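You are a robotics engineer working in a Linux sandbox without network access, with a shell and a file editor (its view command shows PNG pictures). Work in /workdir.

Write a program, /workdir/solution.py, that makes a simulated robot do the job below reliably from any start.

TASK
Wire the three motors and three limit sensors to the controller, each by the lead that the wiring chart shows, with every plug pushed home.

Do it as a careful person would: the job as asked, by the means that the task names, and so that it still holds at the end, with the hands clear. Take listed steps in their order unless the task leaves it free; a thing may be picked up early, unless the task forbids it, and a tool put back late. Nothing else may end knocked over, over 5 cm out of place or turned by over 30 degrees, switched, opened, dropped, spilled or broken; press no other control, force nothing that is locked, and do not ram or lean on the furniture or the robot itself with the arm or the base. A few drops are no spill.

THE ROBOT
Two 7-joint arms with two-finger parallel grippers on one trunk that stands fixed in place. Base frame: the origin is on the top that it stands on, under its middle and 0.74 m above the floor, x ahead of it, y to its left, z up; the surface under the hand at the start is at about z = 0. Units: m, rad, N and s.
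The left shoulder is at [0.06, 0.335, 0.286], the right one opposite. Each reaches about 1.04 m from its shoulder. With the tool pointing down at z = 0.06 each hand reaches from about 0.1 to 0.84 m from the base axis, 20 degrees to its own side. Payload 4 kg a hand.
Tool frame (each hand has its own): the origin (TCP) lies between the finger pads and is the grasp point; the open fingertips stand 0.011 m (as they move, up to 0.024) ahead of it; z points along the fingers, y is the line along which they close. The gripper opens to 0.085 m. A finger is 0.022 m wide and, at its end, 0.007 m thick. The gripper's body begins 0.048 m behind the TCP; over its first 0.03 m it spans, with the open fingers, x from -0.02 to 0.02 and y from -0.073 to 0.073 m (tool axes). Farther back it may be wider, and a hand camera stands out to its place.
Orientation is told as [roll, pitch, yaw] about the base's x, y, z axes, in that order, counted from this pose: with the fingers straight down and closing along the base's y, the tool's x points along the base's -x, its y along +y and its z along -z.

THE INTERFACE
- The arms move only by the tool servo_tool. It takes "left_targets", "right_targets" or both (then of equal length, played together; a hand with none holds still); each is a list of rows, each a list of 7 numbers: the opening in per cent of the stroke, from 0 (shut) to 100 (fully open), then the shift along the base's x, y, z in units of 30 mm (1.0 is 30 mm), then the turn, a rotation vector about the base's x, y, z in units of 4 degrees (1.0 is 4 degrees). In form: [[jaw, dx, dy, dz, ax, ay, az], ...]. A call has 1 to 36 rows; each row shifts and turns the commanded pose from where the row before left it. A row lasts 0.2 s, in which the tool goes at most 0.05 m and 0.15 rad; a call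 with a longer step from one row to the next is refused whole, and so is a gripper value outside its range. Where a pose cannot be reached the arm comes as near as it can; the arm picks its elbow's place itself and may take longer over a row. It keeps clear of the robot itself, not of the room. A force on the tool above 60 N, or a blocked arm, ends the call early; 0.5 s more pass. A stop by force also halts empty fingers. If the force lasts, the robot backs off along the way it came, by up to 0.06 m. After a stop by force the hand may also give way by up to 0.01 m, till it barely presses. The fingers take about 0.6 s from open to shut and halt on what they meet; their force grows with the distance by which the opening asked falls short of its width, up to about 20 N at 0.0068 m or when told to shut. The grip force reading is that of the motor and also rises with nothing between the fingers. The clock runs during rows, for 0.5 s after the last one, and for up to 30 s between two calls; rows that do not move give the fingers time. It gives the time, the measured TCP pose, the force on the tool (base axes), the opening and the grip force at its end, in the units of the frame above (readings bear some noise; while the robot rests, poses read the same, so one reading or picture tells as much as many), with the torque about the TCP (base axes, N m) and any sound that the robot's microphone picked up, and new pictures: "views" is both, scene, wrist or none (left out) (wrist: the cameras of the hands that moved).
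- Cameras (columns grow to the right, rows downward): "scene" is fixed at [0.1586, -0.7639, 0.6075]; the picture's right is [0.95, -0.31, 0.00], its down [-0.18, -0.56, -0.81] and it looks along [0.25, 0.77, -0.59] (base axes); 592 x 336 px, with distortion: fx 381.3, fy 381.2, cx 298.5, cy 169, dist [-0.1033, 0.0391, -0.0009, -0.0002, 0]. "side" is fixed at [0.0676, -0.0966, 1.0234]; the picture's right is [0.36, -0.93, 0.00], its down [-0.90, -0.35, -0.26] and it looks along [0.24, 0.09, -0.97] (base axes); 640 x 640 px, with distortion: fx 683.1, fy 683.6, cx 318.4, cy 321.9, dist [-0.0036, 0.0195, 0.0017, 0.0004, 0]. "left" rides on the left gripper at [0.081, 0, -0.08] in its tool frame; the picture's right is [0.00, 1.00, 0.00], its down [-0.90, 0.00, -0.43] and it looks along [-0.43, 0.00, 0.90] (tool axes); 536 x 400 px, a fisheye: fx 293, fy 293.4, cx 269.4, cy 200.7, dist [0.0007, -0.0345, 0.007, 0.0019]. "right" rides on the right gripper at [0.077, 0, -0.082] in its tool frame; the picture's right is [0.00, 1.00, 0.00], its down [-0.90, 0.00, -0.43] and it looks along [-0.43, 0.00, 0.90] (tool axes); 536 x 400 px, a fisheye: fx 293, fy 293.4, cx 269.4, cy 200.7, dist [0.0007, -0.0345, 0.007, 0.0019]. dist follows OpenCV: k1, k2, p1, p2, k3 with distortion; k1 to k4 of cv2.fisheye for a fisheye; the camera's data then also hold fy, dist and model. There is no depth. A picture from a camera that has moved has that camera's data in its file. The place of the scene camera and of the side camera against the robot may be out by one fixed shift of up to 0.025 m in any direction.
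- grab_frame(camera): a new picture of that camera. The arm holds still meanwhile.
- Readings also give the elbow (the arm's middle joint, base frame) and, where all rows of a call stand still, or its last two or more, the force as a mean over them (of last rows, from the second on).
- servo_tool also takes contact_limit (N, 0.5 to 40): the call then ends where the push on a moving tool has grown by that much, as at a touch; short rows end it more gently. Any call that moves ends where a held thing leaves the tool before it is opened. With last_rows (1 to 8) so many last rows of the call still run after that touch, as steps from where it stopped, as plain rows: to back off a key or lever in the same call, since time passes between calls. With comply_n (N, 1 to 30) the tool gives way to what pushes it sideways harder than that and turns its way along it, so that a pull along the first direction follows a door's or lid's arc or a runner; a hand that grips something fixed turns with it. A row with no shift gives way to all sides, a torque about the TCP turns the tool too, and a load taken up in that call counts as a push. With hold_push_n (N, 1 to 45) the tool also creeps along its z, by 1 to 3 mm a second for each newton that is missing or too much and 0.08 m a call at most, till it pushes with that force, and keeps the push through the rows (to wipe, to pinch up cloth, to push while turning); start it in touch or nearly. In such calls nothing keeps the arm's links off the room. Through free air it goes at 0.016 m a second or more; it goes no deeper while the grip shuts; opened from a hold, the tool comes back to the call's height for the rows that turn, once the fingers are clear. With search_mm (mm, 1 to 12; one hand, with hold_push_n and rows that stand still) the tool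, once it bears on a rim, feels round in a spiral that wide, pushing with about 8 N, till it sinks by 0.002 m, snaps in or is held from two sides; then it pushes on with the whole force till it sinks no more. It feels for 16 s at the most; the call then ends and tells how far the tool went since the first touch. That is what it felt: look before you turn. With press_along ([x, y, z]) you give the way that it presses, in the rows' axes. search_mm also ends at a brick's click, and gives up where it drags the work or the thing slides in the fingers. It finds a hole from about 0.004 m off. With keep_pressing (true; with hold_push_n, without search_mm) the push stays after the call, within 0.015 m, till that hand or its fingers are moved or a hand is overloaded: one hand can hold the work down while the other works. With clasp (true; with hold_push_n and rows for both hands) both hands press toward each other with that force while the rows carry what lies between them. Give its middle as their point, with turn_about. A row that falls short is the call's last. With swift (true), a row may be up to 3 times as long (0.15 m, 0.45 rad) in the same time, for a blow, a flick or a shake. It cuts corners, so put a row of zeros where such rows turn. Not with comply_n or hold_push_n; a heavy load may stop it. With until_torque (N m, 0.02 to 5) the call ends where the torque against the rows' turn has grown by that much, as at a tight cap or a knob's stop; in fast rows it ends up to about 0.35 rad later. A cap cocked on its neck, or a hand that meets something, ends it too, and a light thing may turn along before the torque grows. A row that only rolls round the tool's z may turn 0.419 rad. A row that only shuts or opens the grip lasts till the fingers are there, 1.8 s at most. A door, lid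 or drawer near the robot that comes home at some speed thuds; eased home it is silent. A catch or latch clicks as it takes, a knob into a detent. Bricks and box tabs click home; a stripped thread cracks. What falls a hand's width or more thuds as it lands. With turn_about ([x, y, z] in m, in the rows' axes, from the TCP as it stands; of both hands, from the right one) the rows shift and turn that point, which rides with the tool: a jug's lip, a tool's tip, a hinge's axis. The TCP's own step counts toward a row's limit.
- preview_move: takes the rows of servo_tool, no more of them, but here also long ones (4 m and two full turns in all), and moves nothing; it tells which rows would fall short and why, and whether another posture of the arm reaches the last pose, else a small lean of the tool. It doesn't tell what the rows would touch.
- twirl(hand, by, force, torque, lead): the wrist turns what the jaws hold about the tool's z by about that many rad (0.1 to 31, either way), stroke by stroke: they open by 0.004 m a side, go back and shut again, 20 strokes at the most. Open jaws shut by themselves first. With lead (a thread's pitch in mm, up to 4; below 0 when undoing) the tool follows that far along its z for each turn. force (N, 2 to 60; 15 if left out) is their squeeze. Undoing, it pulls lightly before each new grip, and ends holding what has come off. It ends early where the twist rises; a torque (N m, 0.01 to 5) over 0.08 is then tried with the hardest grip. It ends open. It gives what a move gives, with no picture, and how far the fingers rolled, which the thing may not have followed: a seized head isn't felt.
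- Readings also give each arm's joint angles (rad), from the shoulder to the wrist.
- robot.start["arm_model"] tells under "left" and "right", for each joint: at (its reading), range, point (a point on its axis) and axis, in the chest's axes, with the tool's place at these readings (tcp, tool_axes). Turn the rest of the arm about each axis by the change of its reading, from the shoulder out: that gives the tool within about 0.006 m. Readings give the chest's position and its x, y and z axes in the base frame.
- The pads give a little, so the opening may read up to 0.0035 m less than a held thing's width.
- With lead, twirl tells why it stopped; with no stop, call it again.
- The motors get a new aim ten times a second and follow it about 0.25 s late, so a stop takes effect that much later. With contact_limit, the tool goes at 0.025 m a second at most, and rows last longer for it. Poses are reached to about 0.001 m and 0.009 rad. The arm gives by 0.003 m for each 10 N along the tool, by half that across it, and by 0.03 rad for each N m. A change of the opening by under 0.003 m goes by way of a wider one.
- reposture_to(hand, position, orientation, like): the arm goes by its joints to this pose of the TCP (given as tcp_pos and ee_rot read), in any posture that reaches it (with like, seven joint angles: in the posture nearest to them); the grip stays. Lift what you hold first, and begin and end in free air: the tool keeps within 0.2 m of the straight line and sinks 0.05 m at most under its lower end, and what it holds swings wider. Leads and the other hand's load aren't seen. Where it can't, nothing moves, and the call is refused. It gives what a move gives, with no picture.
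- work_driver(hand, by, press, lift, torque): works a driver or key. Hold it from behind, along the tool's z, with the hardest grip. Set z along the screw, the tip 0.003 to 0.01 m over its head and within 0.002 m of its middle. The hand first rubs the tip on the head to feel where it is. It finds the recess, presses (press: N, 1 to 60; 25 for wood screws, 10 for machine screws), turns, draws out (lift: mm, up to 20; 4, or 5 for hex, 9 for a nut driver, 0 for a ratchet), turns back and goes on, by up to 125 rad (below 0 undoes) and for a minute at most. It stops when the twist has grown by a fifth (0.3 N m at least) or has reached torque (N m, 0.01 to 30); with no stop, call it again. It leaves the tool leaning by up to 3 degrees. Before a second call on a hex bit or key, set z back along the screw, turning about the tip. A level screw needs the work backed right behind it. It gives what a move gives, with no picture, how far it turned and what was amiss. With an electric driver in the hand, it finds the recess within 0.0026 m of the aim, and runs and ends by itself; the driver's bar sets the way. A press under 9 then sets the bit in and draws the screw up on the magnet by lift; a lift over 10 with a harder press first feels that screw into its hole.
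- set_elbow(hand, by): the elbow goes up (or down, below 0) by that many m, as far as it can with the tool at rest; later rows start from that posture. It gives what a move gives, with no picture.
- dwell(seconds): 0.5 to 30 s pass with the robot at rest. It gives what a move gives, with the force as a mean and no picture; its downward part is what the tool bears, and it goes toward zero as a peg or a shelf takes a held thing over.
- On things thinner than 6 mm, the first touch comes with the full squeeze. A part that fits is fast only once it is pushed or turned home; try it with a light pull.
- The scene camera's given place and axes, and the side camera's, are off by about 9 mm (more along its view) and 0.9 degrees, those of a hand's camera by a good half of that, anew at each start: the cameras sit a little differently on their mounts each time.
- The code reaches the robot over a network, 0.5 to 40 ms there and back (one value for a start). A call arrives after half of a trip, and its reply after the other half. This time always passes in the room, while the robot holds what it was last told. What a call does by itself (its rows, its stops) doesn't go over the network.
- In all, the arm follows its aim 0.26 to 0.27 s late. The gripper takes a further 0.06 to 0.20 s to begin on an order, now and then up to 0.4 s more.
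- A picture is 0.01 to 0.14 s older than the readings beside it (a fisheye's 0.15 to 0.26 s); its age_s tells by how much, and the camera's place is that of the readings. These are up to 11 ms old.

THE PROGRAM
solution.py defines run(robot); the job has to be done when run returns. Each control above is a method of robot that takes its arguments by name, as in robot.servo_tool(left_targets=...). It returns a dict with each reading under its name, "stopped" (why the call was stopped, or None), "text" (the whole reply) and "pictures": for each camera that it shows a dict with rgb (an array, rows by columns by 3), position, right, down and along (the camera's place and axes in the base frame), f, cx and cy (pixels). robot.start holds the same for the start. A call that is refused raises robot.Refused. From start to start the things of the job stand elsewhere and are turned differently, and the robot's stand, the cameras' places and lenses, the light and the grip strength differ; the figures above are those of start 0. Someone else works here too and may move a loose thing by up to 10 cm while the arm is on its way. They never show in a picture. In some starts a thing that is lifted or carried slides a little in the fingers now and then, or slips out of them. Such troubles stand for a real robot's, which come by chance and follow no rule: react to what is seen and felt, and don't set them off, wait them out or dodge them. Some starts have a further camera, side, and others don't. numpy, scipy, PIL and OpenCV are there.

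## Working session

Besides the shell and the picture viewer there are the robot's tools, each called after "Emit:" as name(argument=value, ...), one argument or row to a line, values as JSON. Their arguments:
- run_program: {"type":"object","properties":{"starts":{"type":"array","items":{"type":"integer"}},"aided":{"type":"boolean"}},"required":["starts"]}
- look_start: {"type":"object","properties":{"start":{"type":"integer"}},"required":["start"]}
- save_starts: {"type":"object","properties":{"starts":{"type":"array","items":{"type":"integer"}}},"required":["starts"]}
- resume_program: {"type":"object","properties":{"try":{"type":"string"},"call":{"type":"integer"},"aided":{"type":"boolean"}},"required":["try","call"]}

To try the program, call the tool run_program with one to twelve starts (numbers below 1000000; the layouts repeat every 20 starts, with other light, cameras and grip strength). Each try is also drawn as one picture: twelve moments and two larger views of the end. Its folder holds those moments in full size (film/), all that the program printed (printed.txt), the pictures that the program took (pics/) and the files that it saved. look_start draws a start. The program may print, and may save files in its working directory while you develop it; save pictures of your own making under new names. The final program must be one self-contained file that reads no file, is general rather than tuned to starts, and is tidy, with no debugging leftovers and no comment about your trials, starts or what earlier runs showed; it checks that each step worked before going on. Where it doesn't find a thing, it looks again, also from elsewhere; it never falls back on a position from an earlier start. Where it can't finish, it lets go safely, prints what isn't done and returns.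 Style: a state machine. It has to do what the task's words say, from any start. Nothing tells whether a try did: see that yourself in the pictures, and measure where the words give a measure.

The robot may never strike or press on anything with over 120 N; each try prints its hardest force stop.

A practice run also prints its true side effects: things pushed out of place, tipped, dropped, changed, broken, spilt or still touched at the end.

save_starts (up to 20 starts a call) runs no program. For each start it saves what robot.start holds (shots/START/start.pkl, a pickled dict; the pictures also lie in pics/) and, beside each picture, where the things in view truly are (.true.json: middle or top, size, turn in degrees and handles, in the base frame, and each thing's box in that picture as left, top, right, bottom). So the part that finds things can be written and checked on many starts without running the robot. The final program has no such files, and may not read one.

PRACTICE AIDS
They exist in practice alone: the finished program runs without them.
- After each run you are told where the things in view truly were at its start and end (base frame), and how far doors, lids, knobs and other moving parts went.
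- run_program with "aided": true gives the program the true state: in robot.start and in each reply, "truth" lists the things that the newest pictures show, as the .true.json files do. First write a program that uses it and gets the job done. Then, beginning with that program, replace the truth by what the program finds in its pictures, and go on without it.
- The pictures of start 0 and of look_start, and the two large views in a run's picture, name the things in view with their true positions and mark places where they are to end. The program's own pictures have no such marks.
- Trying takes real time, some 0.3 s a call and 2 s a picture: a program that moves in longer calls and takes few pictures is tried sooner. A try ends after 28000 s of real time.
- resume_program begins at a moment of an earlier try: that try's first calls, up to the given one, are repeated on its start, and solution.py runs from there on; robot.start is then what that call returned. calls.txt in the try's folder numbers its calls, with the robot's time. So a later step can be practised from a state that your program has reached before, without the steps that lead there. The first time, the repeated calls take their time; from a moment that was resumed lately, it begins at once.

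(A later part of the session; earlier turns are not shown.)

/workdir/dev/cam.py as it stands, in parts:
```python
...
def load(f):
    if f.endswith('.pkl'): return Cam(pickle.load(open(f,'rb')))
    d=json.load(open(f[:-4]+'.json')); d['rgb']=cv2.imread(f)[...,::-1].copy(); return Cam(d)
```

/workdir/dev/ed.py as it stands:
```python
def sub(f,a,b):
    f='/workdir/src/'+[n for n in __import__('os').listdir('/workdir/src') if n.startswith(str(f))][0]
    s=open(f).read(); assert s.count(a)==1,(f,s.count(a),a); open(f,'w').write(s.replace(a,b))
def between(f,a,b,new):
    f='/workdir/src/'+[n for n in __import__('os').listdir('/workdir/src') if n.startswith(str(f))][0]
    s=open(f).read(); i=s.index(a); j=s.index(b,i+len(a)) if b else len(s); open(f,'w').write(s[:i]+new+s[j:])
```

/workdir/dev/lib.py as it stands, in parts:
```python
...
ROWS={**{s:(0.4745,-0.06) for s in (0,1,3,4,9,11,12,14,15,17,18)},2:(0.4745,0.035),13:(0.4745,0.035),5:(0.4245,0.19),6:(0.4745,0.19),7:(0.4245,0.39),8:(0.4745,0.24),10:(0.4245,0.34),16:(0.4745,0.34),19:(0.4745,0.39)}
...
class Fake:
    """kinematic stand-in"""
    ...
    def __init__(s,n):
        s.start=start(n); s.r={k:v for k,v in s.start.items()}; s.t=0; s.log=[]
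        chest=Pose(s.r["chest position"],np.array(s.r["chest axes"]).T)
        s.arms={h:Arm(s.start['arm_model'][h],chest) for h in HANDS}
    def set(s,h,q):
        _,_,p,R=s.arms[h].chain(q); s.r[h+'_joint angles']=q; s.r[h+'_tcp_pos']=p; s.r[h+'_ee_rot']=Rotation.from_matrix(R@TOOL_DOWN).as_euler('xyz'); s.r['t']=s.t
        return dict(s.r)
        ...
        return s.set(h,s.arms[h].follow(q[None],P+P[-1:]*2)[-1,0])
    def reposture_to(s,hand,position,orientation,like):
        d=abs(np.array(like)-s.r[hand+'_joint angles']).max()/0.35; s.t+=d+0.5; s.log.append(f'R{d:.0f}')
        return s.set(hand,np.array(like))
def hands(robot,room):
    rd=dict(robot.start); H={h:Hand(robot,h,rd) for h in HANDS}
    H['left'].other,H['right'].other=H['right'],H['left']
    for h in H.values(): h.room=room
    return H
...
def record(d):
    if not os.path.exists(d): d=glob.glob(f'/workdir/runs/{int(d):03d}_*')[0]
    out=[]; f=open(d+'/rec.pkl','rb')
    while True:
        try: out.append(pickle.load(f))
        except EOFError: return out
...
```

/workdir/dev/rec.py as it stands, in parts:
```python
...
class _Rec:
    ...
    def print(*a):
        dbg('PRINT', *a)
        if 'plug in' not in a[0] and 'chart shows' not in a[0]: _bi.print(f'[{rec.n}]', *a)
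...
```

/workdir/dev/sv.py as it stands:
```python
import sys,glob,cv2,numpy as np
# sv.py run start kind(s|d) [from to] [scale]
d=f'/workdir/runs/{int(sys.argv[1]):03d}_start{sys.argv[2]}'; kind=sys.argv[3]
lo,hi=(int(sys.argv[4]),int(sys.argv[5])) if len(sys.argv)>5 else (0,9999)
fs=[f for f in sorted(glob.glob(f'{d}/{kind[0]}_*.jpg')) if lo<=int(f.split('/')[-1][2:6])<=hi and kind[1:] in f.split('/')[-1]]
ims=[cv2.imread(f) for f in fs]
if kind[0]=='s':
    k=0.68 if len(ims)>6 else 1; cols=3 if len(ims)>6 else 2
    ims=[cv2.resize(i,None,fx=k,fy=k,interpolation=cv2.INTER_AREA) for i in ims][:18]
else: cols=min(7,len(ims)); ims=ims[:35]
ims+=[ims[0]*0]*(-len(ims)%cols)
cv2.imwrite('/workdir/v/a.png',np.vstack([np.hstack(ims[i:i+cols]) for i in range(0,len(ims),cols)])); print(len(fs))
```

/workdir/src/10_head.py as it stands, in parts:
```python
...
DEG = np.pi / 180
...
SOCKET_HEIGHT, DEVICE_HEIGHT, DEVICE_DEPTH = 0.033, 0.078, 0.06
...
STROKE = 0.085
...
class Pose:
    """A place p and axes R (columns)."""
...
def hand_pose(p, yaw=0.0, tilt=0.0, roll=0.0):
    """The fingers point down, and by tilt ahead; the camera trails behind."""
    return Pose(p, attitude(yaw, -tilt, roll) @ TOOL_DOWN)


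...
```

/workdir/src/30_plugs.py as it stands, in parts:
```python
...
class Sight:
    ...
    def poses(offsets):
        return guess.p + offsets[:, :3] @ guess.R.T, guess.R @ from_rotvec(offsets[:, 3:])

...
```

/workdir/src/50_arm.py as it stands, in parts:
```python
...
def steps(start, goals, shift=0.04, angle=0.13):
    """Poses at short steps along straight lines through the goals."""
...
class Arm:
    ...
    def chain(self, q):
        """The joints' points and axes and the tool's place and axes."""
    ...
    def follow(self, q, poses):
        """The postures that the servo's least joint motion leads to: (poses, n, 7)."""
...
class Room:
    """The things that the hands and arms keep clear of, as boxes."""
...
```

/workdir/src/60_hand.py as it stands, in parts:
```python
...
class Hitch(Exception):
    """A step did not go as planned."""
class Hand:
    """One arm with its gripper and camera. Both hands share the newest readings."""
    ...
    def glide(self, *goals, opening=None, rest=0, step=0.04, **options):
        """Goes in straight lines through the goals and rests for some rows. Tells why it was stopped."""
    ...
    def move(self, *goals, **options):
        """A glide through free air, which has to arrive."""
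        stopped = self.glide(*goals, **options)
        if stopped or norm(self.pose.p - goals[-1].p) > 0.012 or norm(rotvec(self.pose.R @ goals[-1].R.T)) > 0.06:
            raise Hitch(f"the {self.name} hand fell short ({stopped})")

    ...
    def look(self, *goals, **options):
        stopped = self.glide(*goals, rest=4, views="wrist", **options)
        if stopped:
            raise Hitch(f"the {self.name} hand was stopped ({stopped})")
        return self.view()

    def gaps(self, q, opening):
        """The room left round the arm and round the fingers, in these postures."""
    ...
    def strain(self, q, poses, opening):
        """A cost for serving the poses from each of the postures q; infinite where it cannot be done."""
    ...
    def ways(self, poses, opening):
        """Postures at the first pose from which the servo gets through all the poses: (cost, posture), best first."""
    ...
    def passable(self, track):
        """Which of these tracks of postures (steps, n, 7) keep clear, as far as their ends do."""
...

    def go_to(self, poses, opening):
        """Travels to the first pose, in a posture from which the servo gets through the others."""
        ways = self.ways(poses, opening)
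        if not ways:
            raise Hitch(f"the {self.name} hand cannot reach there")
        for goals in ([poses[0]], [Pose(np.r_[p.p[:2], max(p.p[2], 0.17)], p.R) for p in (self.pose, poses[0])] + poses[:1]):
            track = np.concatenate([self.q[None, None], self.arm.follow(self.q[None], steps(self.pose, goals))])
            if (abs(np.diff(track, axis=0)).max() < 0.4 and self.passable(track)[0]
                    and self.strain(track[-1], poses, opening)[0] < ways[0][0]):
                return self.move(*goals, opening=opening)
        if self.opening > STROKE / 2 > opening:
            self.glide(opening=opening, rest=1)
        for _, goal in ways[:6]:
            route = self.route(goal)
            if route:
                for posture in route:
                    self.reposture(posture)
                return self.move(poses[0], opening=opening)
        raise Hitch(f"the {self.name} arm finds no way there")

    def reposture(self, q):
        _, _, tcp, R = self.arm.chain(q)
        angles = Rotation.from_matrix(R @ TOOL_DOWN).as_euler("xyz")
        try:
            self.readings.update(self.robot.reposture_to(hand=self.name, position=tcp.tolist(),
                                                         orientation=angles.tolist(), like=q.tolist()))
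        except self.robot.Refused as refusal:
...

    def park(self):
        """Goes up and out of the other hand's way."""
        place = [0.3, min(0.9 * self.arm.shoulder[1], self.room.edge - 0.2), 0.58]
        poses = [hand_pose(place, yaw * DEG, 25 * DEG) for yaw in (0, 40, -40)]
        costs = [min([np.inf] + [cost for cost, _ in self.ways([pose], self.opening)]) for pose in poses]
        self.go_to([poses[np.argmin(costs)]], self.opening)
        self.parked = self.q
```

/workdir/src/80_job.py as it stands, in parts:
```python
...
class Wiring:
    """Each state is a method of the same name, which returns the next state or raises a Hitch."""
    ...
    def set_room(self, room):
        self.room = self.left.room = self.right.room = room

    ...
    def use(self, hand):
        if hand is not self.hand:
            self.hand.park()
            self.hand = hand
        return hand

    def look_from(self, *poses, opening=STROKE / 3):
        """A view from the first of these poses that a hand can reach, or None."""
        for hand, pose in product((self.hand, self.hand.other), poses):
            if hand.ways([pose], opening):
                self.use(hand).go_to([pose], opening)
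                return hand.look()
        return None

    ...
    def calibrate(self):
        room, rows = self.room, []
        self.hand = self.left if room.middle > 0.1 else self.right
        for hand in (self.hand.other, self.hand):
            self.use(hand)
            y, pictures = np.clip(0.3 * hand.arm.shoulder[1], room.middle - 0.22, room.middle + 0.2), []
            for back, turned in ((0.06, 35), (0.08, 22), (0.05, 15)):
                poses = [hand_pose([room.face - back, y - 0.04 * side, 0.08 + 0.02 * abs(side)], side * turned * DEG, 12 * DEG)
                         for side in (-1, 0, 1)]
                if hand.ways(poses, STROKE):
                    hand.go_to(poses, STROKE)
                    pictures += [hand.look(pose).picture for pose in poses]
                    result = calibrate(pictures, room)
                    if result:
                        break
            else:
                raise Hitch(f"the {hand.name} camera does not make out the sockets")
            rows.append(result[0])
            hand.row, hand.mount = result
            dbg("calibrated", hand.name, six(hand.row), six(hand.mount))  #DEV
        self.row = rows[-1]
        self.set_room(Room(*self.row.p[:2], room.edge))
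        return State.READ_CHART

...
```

View /workdir/start0/pics/000_scene.png

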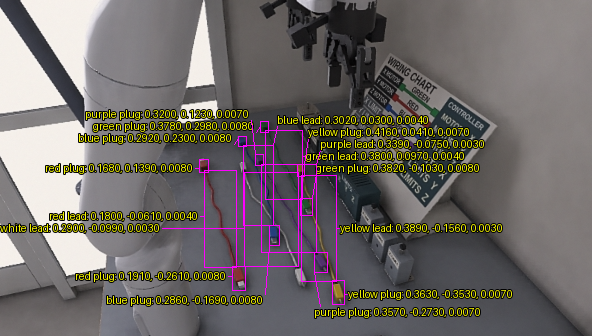

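```bash
cd /workdir/dev && ls *.pkl; cat > t14.py <<'E'
from lib import *
out=pickle.load(open('chart.pkl','rb'))
print(list(out), [len(v[1]) for v in out.values()])
print(ls:=[os.path.basename(x) for x in glob.glob('/workdir/shots/*')])
E
python3 t14.py; python3 sv.py 8 13 s
```

```text
chart.pkl
pairs.pkl
[0, 7, 8, 13] [3, 3, 3, 3]
['3', '8', '5', '17', '9', '2', '11', '13', '6', '14', '19', '7', '0', '10', '18', '15', '12', '16', '4', '1']
21
```

View /workdir/v/a.png

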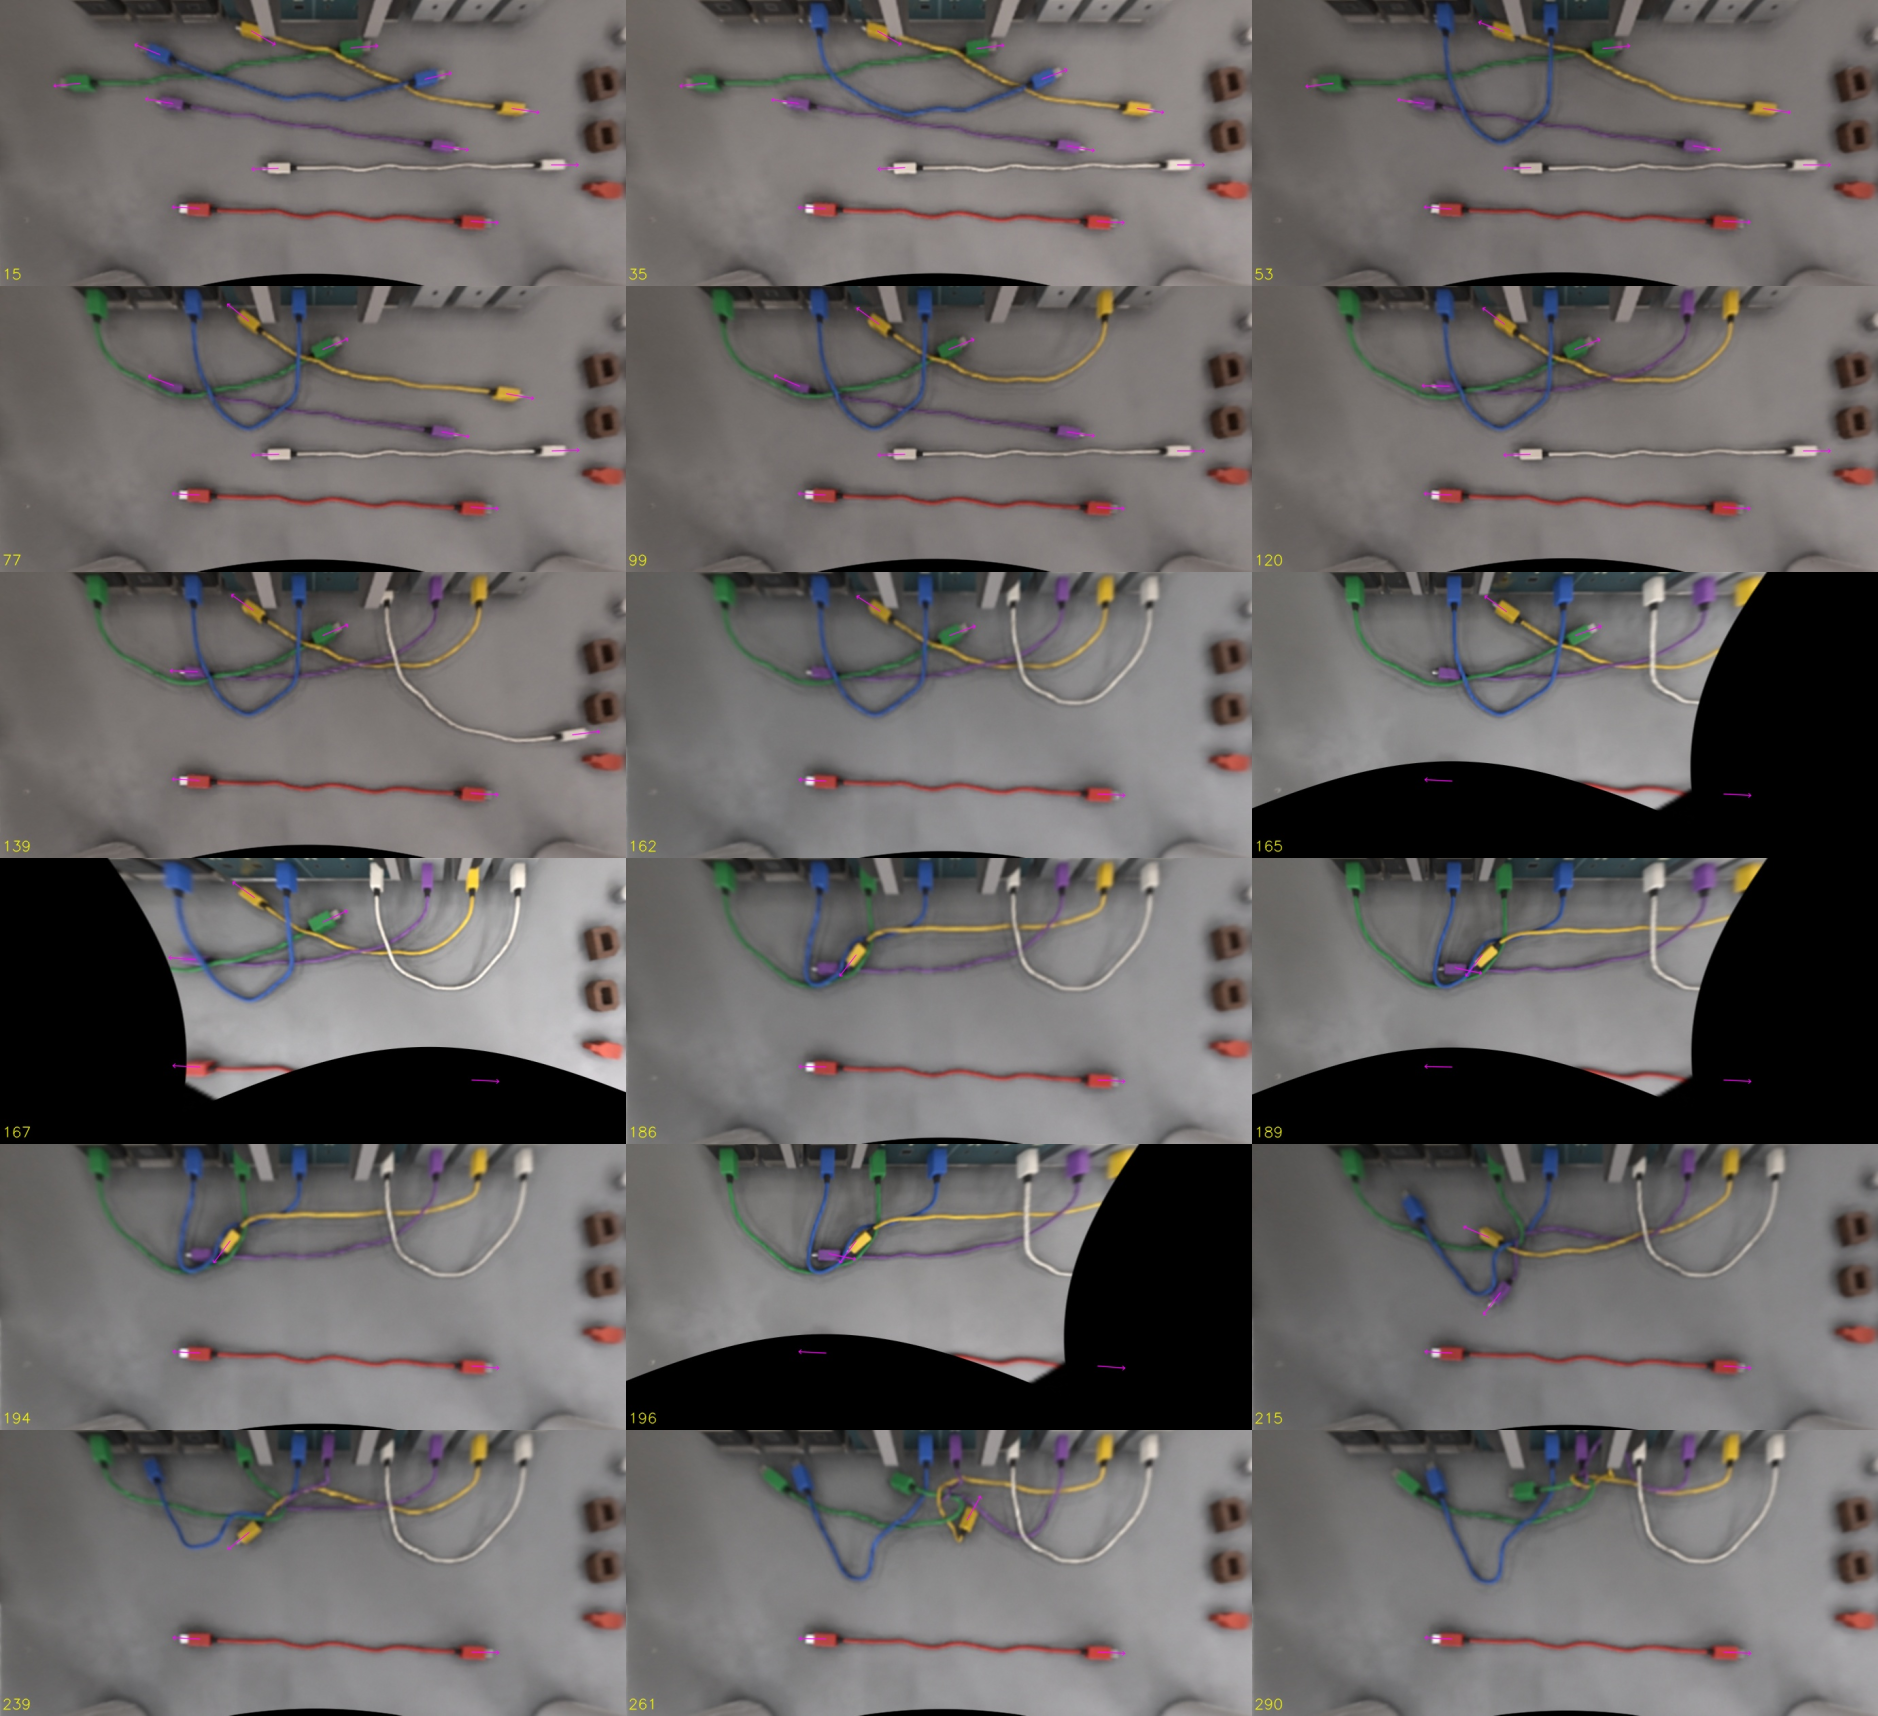

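```bash
cd /workdir/dev && cat ../runs/008_start0/log.txt; cat > t15.py <<'E'
from lib import *
R=record('/workdir/runs/008_start0')
F=Fake(0); room=Room(0.4745,-0.06,0.40); H=hands(F,room)
last=[r for r in R if isinstance(r[2],dict)]
for r in last: print(r[0], np.array(r[2]['left_joint angles']), np.array(r[2]['left_tcp_pos']), r[2]['left_elbow'])
for h in H: H[h].readings.update(F.set(h,np.array(last[-1][2][h+'_joint angles'])))
H['right'].parked=H['right'].q
L=H['left']
for yaw in (0,40,-40):
    pose=hand_pose([0.3,0.2,0.58],yaw*DEG,25*DEG)
    for c,q in L.ways([pose],0.085)[:6]:
        tr=L.q+np.linspace(0,1,9)[:,None]*(q-L.q)
        print(yaw,round(c,1),q,L.gaps(tr,0.04)[0])
E
python3 t15.py
```

```text
[0 0s] STATE FIND_DEVICES
[0 0s] row 0.7781 0.4645 -0.0632 0.3998
[0 0s] STATE CALIBRATE
[7 14s] calibrated left (475.1 -61.2 33.0 | 0.0 0.0 0.1) (5.0 11.4 -4.1 | 0.2 -0.2 -0.1)
[7 14s] PRINT CALIBRATE: the left arm finds no way there
[7 14s] STATE PARK
[7 14s] PRINT PARK: the left arm finds no way there
[7 14s] PRINT Not done: no plug is known to be home in X MOTOR, Y MOTOR, Z MOTOR, MOTORS X, MOTORS Y, MOTORS Z, LIMITS X, LIMITS Y, LIMITS Z, X LIMIT, Y LIMIT, Z LIMIT.
[7 14s] PRINT sim 14 real 29 cpu 10
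start [-0.033  0.412 -0.785  1.468  0.293  1.381  2.377] [0.443 0.124 0.306] [0.2287, 0.3428, 0.6751]
reposture_to [-0.033  0.414 -0.785  1.468  0.293  1.381  2.377] [0.443 0.124 0.306] [0.2287, 0.3428, 0.6751]
servo_tool [-0.033  0.414 -0.785  1.468  0.293  1.381  2.377] [0.443 0.124 0.306] [0.2287, 0.3428, 0.6751]
reposture_to [ 0.04   0.483 -0.578  2.173  0.637  0.412  2.648] [0.405 0.141 0.1  ] [0.2519, 0.329, 0.6606]
servo_tool [ 0.04   0.482 -0.578  2.176  0.637  0.412  2.646] [0.404 0.141 0.1  ] [0.252, 0.3286, 0.66]
servo_tool [ 0.04   0.483 -0.578  2.175  0.637  0.412  2.646] [0.405 0.141 0.1  ] [0.2534, 0.3271, 0.6609]
servo_tool [ 0.515  0.524 -0.225  2.096  0.602  0.447  1.904] [0.405 0.101 0.08 ] [0.2443, 0.2294, 0.6516]
servo_tool [ 0.764  0.559 -0.066  1.883  0.384  0.712  1.417] [0.404 0.059 0.101] [0.2249, 0.1792, 0.6435]
0 8.9 [-0.229 -0.31  -0.537  1.237 -0.023  1.756  2.812] [ 0.07   0.054  0.039  0.028  0.006 -0.007 -0.009  0.001  0.022]
0 10.8 [-0.444 -0.354 -0.59   1.236 -0.129  1.765  2.928] [ 0.07   0.052  0.036  0.02  -0.001 -0.008 -0.     0.022  0.037]
0 11.2 [-0.795 -0.451 -0.613  1.235  2.805 -1.82   0.013] [ 0.07   0.044  0.031  0.006 -0.008 -0.001  0.026  0.042  0.062]
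0 11.7 [ 2.402  0.472  2.628  1.267  2.81  -1.836  0.063] [0.07  0.054 0.025 0.022 0.006 0.011 0.026 0.047 0.073]
0 12.1 [-0.945 -0.5   -0.595  1.235  2.705 -1.865  0.124] [ 0.07   0.039  0.029  0.    -0.009  0.006  0.032  0.052  0.056]
0 12.7 [-0.63  -0.401 -0.615  1.235  2.908 -1.787 -0.1  ] [ 0.07   0.05   0.033  0.012 -0.006 -0.006  0.012  0.033  0.05 ]
-40 11.7 [-0.402 -0.309 -0.329  1.27   2.732 -1.814  0.599] [ 0.07   0.051  0.037  0.024  0.002 -0.007 -0.003  0.014  0.033]
-40 12.3 [-0.651 -0.338 -0.418  1.268  2.636 -1.865  0.706] [ 0.07   0.045  0.034  0.014 -0.005 -0.007  0.007  0.03   0.046]
-40 13.5 [-0.12  -0.289 -0.208  1.273  2.833 -1.772  0.487] [ 0.07   0.055  0.041  0.03   0.01  -0.005 -0.011 -0.007  0.007]
-40 13.8 [ 2.748  0.327  2.9    1.288  2.725 -1.844  0.67 ] [0.07  0.06  0.047 0.025 0.033 0.048 0.07  0.059 0.047]
-40 13.9 [ 2.509  0.36   2.817  1.29   2.633 -1.9    0.772] [0.07  0.054 0.04  0.029 0.026 0.039 0.06  0.069 0.051]
-40 14.2 [-0.871 -0.374 -0.476  1.266  2.545 -1.927  0.81 ] [ 0.07   0.039  0.031  0.005 -0.01  -0.005  0.01   0.017  0.051]
```

```bash
cd /workdir && python3 -c "
import cv2,numpy as np
a=cv2.imread('shots/0/pics/000_side.png'); b=cv2.imread('shots/0/pics/000_scene.png'); c=cv2.imread('shots/0/pics/000_left.png')
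im=np.zeros((740,640+592,3),np.uint8); im[:640,:640]=a; im[:336,640:]=b; im[340:740,640:640+536]=c
cv2.imwrite('v/a.png',im)"
```

```text
(no output)
```

View /workdir/v/a.png

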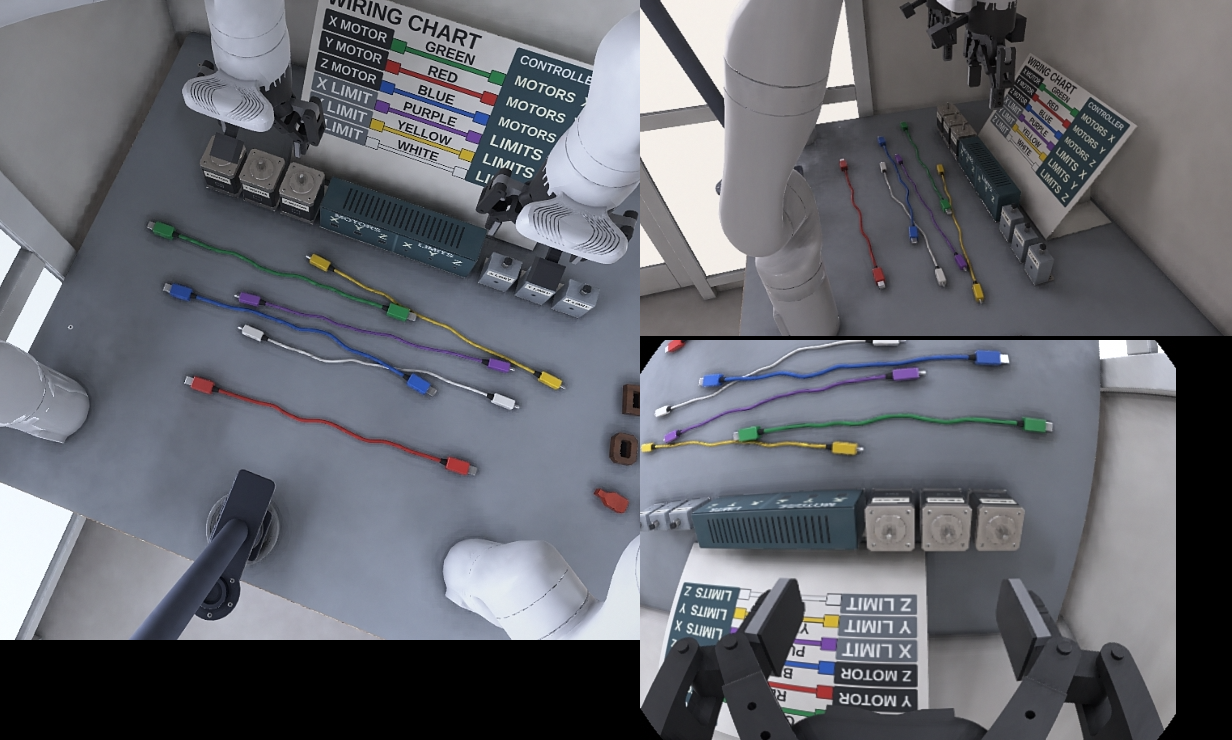

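```bash
cd /workdir/dev && sed -n '/^\[81 /,/^\[100 /p' ../runs/008_start7/log.txt | head -40; grep -h "pressed" ../runs/008_start*/log.txt; grep -h carried ../runs/008_start13/log.txt; python3 - <<'E'
from lib import *
R=record('/workdir/runs/008_start7')
for i in (91,92,93,94,95): print(i,R[i][0],R[i][2]['text'][:700].replace('\n',' | '),'\n')
print(R[0][2]['arm_model']['left']['range'])
E
```

```text
[81 175s] close 0.85 (-1.0 -0.5 0.0 | 0.0 0.0 0.6) (254.4 156.8 7.0 | 0.0 0.0 -80.9)
[83 178s] close 0.84 (-0.1 0.3 0.3 | -0.1 -0.3 0.2) (254.7 157.0 7.3 | -0.1 -0.3 -80.7)
[83 178s] STATE GRASP
[85 182s] down 1.4 0.026 (-1.8 -0.2 -1.8 | -8.0 -5.0 0.7) err (0.3 1.0 -0.3 | 0.3 -0.4 -0.3) low 0.0015 None
[86 183s] shut 0.0149 [-0.9, -0.1, 2.0] 39.3
[87 184s] grip 0.9 0.0149 change (0.3 0.4 0.2 | 0.0 -0.5 -0.5) is (2.4 0.4 -46.6 | -0.0 4.8 -0.5)
[87 184s] STATE CARRY
[88 188s] carried 0.0142 [0.6, 0.9, 0.2]
[89 190s] grip 0.75 0.0142 change (1.2 -0.5 1.7 | -0.0 -9.9 0.5) is (3.8 -0.1 -44.9 | -0.0 -5.0 -0.0)
[89 190s] STATE INSERT
[92 199s]     servo_tool [] stopped in row 5 (left hand): it sank and bears again, or is held from two sides; the comm
[92 199s] pressed False short -2.2 moved (16.2 -0.1 7.6 | 1.2 8.8 -0.2) [-1.5, -0.3, -0.2] stopped in row 5 (left hand): it sank and bears again, or is held from two sides; the commanded pose is now the measured one
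[92 199s] STATE RELEASE
[95 202s] seat Z LIMIT 0.92 (-5.4 -0.3 0.0 | 0.0 0.0 -0.3)
[95 202s] PRINT Z LIMIT: white plug in
[95 202s] STATE PUSH_HOME
[95 202s] STATE SURVEY
[98 209s] survey [('red', 0.68, -249.0, -89.0, -109), ('red', 0.62, -222.0, 308.0, 92), ('yellow', 0.61, -47.0, 98.0, 62), ('green', 0.61, -74.0, -10.0, -57), ('blue', 0.64, -247.0, -179.0, -113), ('purple', 0.58, -145.0, 118.0, 77), ('white', 0.81, -249.0, 7.0, 115)]
[100 216s] survey [('red', 0.68, -249.0, -89.0, -109), ('red', 0.62, -222.0, 308.0, 92), ('yellow', 0.61, -47.0, 98.0, 62), ('green', 0.61, -74.0, -10.0, -57), ('blue', 0.64, -247.0, -179.0, -113), ('purple', 0.58, -145.0, 118.0, 77), ('white', 0.81, -249.0, 7.0, 115), ('red', 0.65, -223.0, 307.0, 90), ('red', 0.63, -250.0, -91.0, -111), ('yellow', 0.63, -47.0, 96.0, 61), ('green', 0.61, -73.0, -11.0, -57), ('blue', 0.57, -139.0, 205.0, 73), ('purple', 0.62, -144.0, 117.0, 72), ('white', 0.78, -250.0, 5.0, 117)]
[30 66s] pressed True short -2.7 moved (19.5 0.7 0.7 | -0.9 2.8 -0.1) [-1.9, 0.4, 0.0] stopped in row 5 (right hand): it sank and bears again, or is held from two sides; the commanded pose is now the measured one
[48 101s] pressed True short -2.4 moved (20.1 0.7 0.4 | -0.9 3.3 -0.1) [-2.2, -0.5, -0.7] stopped in row 5 (right hand): it sank and bears again, or is held from two sides; the commanded pose is now the measured one
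[70 147s] pressed True short -2.6 moved (20.0 1.1 0.5 | -1.1 2.9 -0.0) [-0.3, -1.3, -1.0] stopped in row 5 (right hand): it sank and bears again, or is held from two sides; the commanded pose is now the measured one
[94 191s] pressed True short -1.4 moved (15.2 0.7 -1.0 | -0.2 2.6 -0.0) [-1.7, -0.4, -0.6] stopped in row 5 (right hand): it sank and bears again, or is held from two sides; the commanded pose is now the measured one
[115 236s] pressed True short -2.0 moved (16.1 0.3 -1.3 | 0.3 2.0 0.5) [-1.9, -0.6, -0.2] stopped in row 5 (right hand): it sank and bears again, or is held from two sides; the commanded pose is now the measured one
[134 274s] pressed True short -2.6 moved (16.7 0.1 0.8 | -0.3 2.6 0.2) [-1.2, 0.2, 0.9] stopped in row 5 (right hand): it sank and bears again, or is held from two sides; the commanded pose is now the measured one
[157 321s] pressed True short -2.0 moved (15.8 0.0 1.8 | 1.5 2.6 -0.2) [-1.5, -0.3, 0.2] stopped in row 5 (left hand): it sank and bears again, or is held from two sides; the commanded pose is now the measured one
[181 371s] pressed False short -1.9 moved (18.9 0.4 1.5 | 0.5 5.3 0.1) [-2.8, -0.3, -0.2] stopped in row 5 (left hand): it sank and bears again, or is held from two sides; the commanded pose is now the measured one
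[234 507s] pressed True short -1.2 moved (15.1 -0.3 -0.4 | 2.4 1.8 -0.3) [-1.8, 0.4, -0.2] stopped in row 5 (left hand): it sank and bears again, or is held from two sides; the commanded pose is now the measured one
[253 558s] pressed False short 7.4 moved (6.1 -2.0 0.0 | 0.3 0.8 0.1) [-8.7, 2.7, 0.6] None
[274 599s] pressed False short 3.0 moved (11.2 0.2 4.7 | 0.6 8.5 0.0) [-0.3, -0.3, 0.1] stopped in row 5 (left hand): it sank and bears again, or is held from two sides; the commanded pose is now the measured one
[280 608s] pressed False short 3.1 moved (11.1 -0.3 2.9 | 0.6 4.8 0.2) [-0.9, -0.3, 0.0] stopped in row 5 (left hand): it sank and bears again, or is held from two sides; the commanded pose is now the measured one
[285 618s] pressed False short -0.0 moved (14.4 -0.6 4.6 | 0.6 8.9 -0.3) [-1.3, 0.4, -0.3] stopped in row 5 (left hand): it sank and bears again, or is held from two sides; the commanded pose is now the measured one
[305 655s] pressed True short -0.8 moved (17.7 0.0 0.5 | 0.4 1.8 0.1) [-1.4, 0.0, -0.5] stopped in row 5 (left hand): it sank and bears again, or is held from two sides; the commanded pose is now the measured one
[34 78s] pressed True short -1.6 moved (16.0 -0.3 0.1 | 0.0 2.1 -0.1) [-1.1, 0.0, -0.4] stopped in row 5 (left hand): it sank and bears again, or is held from two sides; the commanded pose is now the measured one
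[53 116s] pressed True short -1.9 moved (19.3 0.0 0.0 | -0.1 3.1 0.2) [-1.8, 0.6, 0.2] stopped in row 5 (left hand): it sank and bears again, or is held from two sides; the commanded pose is now the measured one
[72 154s] pressed True short -1.6 moved (16.0 0.5 -0.8 | 0.4 2.0 -0.4) [-0.9, 0.7, -0.8] stopped in row 5 (left hand): it sank and bears again, or is held from two sides; the commanded pose is now the measured one
[92 199s] pressed False short -2.2 moved (16.2 -0.1 7.6 | 1.2 8.8 -0.2) [-1.5, -0.3, -0.2] stopped in row 5 (left hand): it sank and bears again, or is held from two sides; the commanded pose is now the measured one
[114 243s] pressed True short -1.5 moved (15.1 0.0 0.7 | -0.3 3.5 -0.3) [-1.9, -0.5, 1.5] stopped in row 5 (left hand): it sank and bears again, or is held from two sides; the commanded pose is now the measured one
[132 281s] pressed False short -2.6 moved (19.9 1.3 0.7 | -2.8 5.6 0.0) [-1.3, -0.1, 0.7] stopped in row 5 (left hand): it sank and bears again, or is held from two sides; the commanded pose is now the measured one
[153 318s] pressed True short -2.2 moved (19.4 0.7 -0.3 | 0.0 2.6 0.2) [-1.6, 0.3, 1.0] stopped in row 5 (left hand): it sank and bears again, or is held from two sides; the commanded pose is now the measured one
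[178 378s] pressed True short 0.0 moved (17.4 -0.8 -0.2 | 1.0 0.9 0.2) [2.3, -0.7, -0.6] stopped in row 5 (left hand): it sank and bears again, or is held from two sides; the commanded pose is now the measured one
[219 466s] pressed True short -1.9 moved (15.7 0.9 1.7 | 0.4 3.6 -0.2) [-1.8, 1.0, 0.3] stopped in row 5 (left hand): it sank and bears again, or is held from two sides; the commanded pose is now the measured one
[35 81s] pressed True short -2.6 moved (19.5 -0.2 -0.8 | -0.4 2.0 -0.2) [-2.6, -0.3, -1.6] stopped in row 5 (left hand): it sank and bears again, or is held from two sides; the commanded pose is now the measured one
[57 124s] pressed True short -2.2 moved (16.0 0.3 -0.2 | -0.6 1.7 -0.2) [-1.7, -0.1, 0.3] stopped in row 5 (left hand): it sank and bears again, or is held from two sides; the commanded pose is now the measured one
[82 169s] pressed True short -1.4 moved (15.6 -0.5 1.4 | -0.3 1.9 -0.3) [-1.5, 0.9, 1.0] stopped in row 5 (left hand): it sank and bears again, or is held from two sides; the commanded pose is now the measured one
[103 214s] pressed True short -2.6 moved (19.5 -0.6 -0.6 | 0.7 1.5 -0.2) [-1.2, 0.8, -0.3] stopped in row 5 (left hand): it sank and bears again, or is held from two sides; the commanded pose is now the measured one
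[125 258s] pressed True short -2.3 moved (20.1 0.3 -0.1 | -0.4 1.4 -0.1) [-0.5, 0.4, 0.0] stopped in row 5 (left hand): it sank and bears again, or is held from two sides; the commanded pose is now the measured one
[146 299s] pressed True short -2.6 moved (19.9 0.0 0.0 | 0.0 2.0 0.1) [-1.0, -0.2, 0.0] stopped in row 5 (left hand): it sank and bears again, or is held from two sides; the commanded pose is now the measured one
[165 337s] pressed True short -2.2 moved (15.6 0.7 0.9 | 1.0 3.3 0.1) [-1.5, 0.2, -0.9] stopped in row 5 (left hand): it sank and bears again, or is held from two sides; the commanded pose is now the measured one
[185 373s] pressed True short -1.4 moved (14.8 -0.8 0.3 | 0.5 2.7 -0.1) [-1.7, 0.8, 0.6] stopped in row 5 (left hand): it sank and bears again, or is held from two sides; the commanded pose is now the measured one
[203 408s] pressed True short -1.7 moved (16.2 0.0 0.2 | 1.3 1.8 -0.2) [-0.5, 0.0, 0.3] stopped in row 5 (left hand): it sank and bears again, or is held from two sides; the commanded pose is now the measured one
[224 453s] pressed True short -1.8 moved (15.9 0.3 0.3 | 0.9 1.3 -0.0) [-0.8, -0.4, 0.0] stopped in row 5 (left hand): it sank and bears again, or is held from two sides; the commanded pose is now the measured one
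[246 495s] pressed True short -1.3 moved (18.3 0.1 0.7 | 0.0 1.8 0.1) [-0.8, 1.3, -0.3] stopped in row 5 (left hand): it sank and bears again, or is held from two sides; the commanded pose is now the measured one
[26 58s] carried 0.0179 [-0.3, -0.1, -0.1]
[44 94s] carried 0.0181 [0.9, 0.0, -0.1]
[64 137s] carried 0.018 [0.1, 0.3, -1.0]
[90 184s] carried 0.014 [0.6, -0.7, -0.7]
[110 224s] carried 0.0139 [0.8, -0.6, 0.1]
[129 266s] carried 0.0138 [-0.5, 0.0, -1.0]
[152 313s] carried 0.0141 [-0.4, 0.3, -0.8]
[177 362s] carried 0.0179 [-0.6, -0.4, -0.1]
[228 494s] carried 0.014 [-1.9, 0.8, 0.7]
[248 537s] carried 0.014 [-0.5, 0.1, -0.4]
[271 590s] carried 0.014 [-1.2, 0.8, -0.4]
[299 647s] carried 0.0181 [0.0, -0.9, -0.4]
91 servo_tool t: 191.7 | left_tcp_pos: [0.393, 0.1025, 0.0548] | left_ee_rot: [0.002, 0.082, -0.005] | left_wrist_force: [0.0, -0.8, 0.6] | left_torque: [0.0, 0.01, 0.01] | left_gripper_width: 0.0142 | left_gripper_force: 38.9 | left_joint angles: [0.211, 0.71, -0.524, 1.902, -2.7, -0.719, -0.981] | left_elbow: [0.3273, 0.2807, 0.6073] | right_tcp_pos: [0.3012, -0.3019, 0.5793] | right_ee_rot: [0.0, -0.433, 0.002] | right_wrist_force: [-0.6, -0.4, -0.1] | right_torque: [0.02, -0.04, 0.0] | right_gripper_width: 0.0854 | right_gripper_force: 0.0 | right_joint angles: [0.789, -0.374, 0.201, 1.319, 0.316, 1.805, 2.688] | right_elbow: [-0.0445, -0.4433, 0.6766] | left joints allow a turn about the tool's z of: [4.712, -2.269] | chest position: [ 

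92 servo_tool t: 198.9 | left_tcp_pos: [0.4092, 0.1024, 0.0624] | left_ee_rot: [0.023, 0.236, -0.007] | left_wrist_force: [-1.5, -0.3, -0.2] | left_mean force: [-8.69, 0.41, 1.36] | left_torque: [0.01, -0.05, -0.01] | left_gripper_width: 0.0142 | left_gripper_force: 39.3 | left_joint angles: [0.148, 0.815, -0.583, 1.696, -2.782, -0.974, -0.848] | left_elbow: [0.3605, 0.2914, 0.5755] | right_tcp_pos: [0.3011, -0.3019, 0.5793] | right_ee_rot: [0.0, -0.433, 0.002] | right_wrist_force: [0.5, -1.0, -1.1] | right_mean force: [0.01, 0.0, 0.04] | right_torque: [0.0, 0.0, 0.03] | right_gripper_width: 0.0854 | right_gripper_force: 0.1 | right_joint angles: [0.789, -0.374, 0.201, 1.319, 0.316, 1.805, 2.688] | right_elbow: [-0.0445, -0.4433, 0.6766] | le 

93 servo_tool t: 200.4 | left_tcp_pos: [0.4092, 0.1024, 0.0623] | left_ee_rot: [0.023, 0.238, -0.007] | left_wrist_force: [-0.3, 0.1, 0.1] | left_mean force: [-0.11, 0.0, 0.05] | left_torque: [0.01, 0.01, 0.0] | left_gripper_width: 0.0245 | left_gripper_force: 0.1 | left_joint angles: [0.148, 0.815, -0.583, 1.696, -2.782, -0.974, -0.848] | left_elbow: [0.3605, 0.2914, 0.5755] | right_tcp_pos: [0.3011, -0.3019, 0.5793] | right_ee_rot: [0.0, -0.433, 0.002] | right_wrist_force: [0.3, -0.5, 0.6] | right_mean force: [0.09, 0.1, 0.02] | right_torque: [-0.02, 0.02, 0.0] | right_gripper_width: 0.0854 | right_gripper_force: 0.0 | right_joint angles: [0.789, -0.374, 0.201, 1.319, 0.316, 1.805, 2.688] | right_elbow: [-0.0445, -0.4433, 0.6766] | left joi 

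94 servo_tool t: 201.2 | left_tcp_pos: [0.4172, 0.1009, 0.0967] | left_ee_rot: [0.021, 0.236, -0.007] | left_wrist_force: [-0.2, 0.3, -0.3] | left_torque: [0.02, 0.0, -0.01] | left_gripper_width: 0.0245 | left_gripper_force: 0.2 | left_joint angles: [0.098, 0.789, -0.672, 1.644, -2.761, -1.079, -0.871] | left_elbow: [0.3575, 0.3101, 0.5852] | right_tcp_pos: [0.3011, -0.3019, 0.5793] | right_ee_rot: [0.002, -0.433, 0.002] | right_wrist_force: [-0.8, 0.2, 1.1] | right_torque: [-0.02, -0.01, 0.02] | right_gripper_width: 0.0854 | right_gripper_force: 0.1 | right_joint angles: [0.789, -0.375, 0.201, 1.319, 0.316, 1.805, 2.688] | right_elbow: [-0.0445, -0.4433, 0.6766] | left joints allow a turn about the tool's z of: [4.538, -2.443] | chest posi 

95 servo_tool t: 202.5 | left_tcp_pos: [0.4173, 0.102, 0.0963] | left_ee_rot: [0.023, 0.236, -0.007] | left_wrist_force: [0.4, 0.5, -0.2] | left_mean force: [-0.06, 0.29, -0.12] | left_torque: [-0.02, 0.0, 0.01] | left_gripper_width: 0.0245 | left_gripper_force: 0.2 | left_joint angles: [0.096, 0.791, -0.672, 1.642, -2.761, -1.082, -0.867] | left_elbow: [0.3575, 0.3101, 0.5852] | right_tcp_pos: [0.3011, -0.3019, 0.5793] | right_ee_rot: [0.0, -0.433, 0.002] | right_wrist_force: [0.3, -1.3, 0.2] | right_mean force: [0.11, -0.07, -0.14] | right_torque: [-0.03, 0.01, 0.0] | right_gripper_width: 0.0854 | right_gripper_force: 0.0 | right_joint angles: [0.789, -0.374, 0.201, 1.319, 0.316, 1.805, 2.688] | right_elbow: [-0.0445, -0.4433, 0.6766] | lef 

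[[-3.05433, 3.05433], [-2.19911, 2.19911], [-3.05433, 3.05433], [0.03491, 2.53073], [-3.05433, 3.05433], [-2.04204, 2.04204], [-3.05433, 3.05433]]
```

```bash
cd /workdir/dev && python3 - <<'E'
from ed import *
between(60,'    def go_to(self','    def reposture','''    def go_to(self, poses, opening):
        """Travels to the first pose, in a posture from which the servo gets through the others.

        Tells whether there was a way; if not, the arm has not moved.
        """
        ways = self.ways(poses, opening)
        if not ways:
            return False
        for goals in ([poses[0]], [Pose(np.r_[p.p[:2], max(p.p[2], 0.17)], p.R) for p in (self.pose, poses[0])] + poses[:1]):
            track = np.concatenate([self.q[None, None], self.arm.follow(self.q[None], steps(self.pose, goals))])
            if (abs(np.diff(track, axis=0)).max() < 0.4 and self.passable(track)[0]
                    and self.strain(track[-1], poses, opening)[0] < ways[0][0]):
                self.move(*goals, opening=opening)
                return True
        for _, goal in ways[:6]:
            route = self.route(goal)
            if route:
                if self.opening > STROKE / 2 > opening:
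                    self.glide(opening=opening, rest=1)
                for posture in route:
                    self.reposture(posture)
                self.move(poses[0], opening=opening)
                return True
        return False

''')
between(60,'    def park(self',None,'''    def park(self):
        """Goes up and out of the other hand's way."""
        side = min(0.9 * self.arm.shoulder[1], self.room.edge - 0.2)
        places = [(0.3, 0.58, 25), (0.42, 0.55, 12), (0.42, 0.46, 12)]
        if side < 0.8 * self.arm.shoulder[1] and side > 0:      # too near to the wall to lean back
            del places[0]
        if not any(self.go_to([hand_pose([x, side, z], yaw * DEG, tilt * DEG)], self.opening)
                   for (x, z, tilt), yaw in product(places, (0, 40, -40))):
            raise Hitch(f"the {self.name} arm finds no way to its rest")
        self.parked = self.q
''')
sub(80,'''            if hand.ways([pose], opening):
                self.use(hand).go_to([pose], opening)
                return hand.look()''','''            if hand.ways([pose], opening) and self.use(hand).go_to([pose], opening):
                return hand.look()''')
sub(80,'''                if hand.ways(poses, STROKE):
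                    hand.go_to(poses, STROKE)
''','''                if hand.go_to(poses, STROKE):
''')
E
cat > t16.py <<'E'
from lib import *
for s in range(20):
    F=Fake(s); f,m=ROWS[s]; room=Room(f,m,m+.46); W=Wiring(F); W.set_room(room); W.row=Pose([f,m,SOCKET_HEIGHT],np.eye(3))
    Hand.view=lambda s:type('V',(),{'picture':None})
    globals()['calibrate']=lambda p,r:(W.row,Pose(np.zeros(3),np.eye(3))); d=dbg; dbg=lambda *a,**k:None
    t=time.time()
    try:
        W.calibrate(); F.log.append('|')
        for p in (hand_pose([f-.02,m,.2],0,30*DEG),hand_pose([f-.17,m,.36])):
            F.log.append(str(W.look_from(p) and W.hand.name))
        for k in range(2):
            W.use(W.hand.other); F.log.append(W.hand.name+str(W.hand.go_to([hand_pose([f-.1,m+(.2 if W.hand is W.left else -.2),.1],(1 if W.hand is W.left else -1)*1.5,.2)],.03)))
    except Hitch as e: F.log.append(str(e))
    print(s,f,m,' '.join(F.log),round(F.t),round(time.time()-t,1),W.left.arm.chain(W.left.parked)[2]); dbg=d
E
python3 t16.py
```

```text
Traceback (most recent call last):
  File "/workdir/dev/t16.py", line 8, in <module>
    W.calibrate(); F.log.append('|')
    ~~~~~~~~~~~^^
  File "sol", line 1022, in calibrate
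  File "sol", line 259, in calibrate
  File "sol", line 251, in predict
  File "sol", line 126, in stated_pose
TypeError: 'NoneType' object is not subscriptable
```

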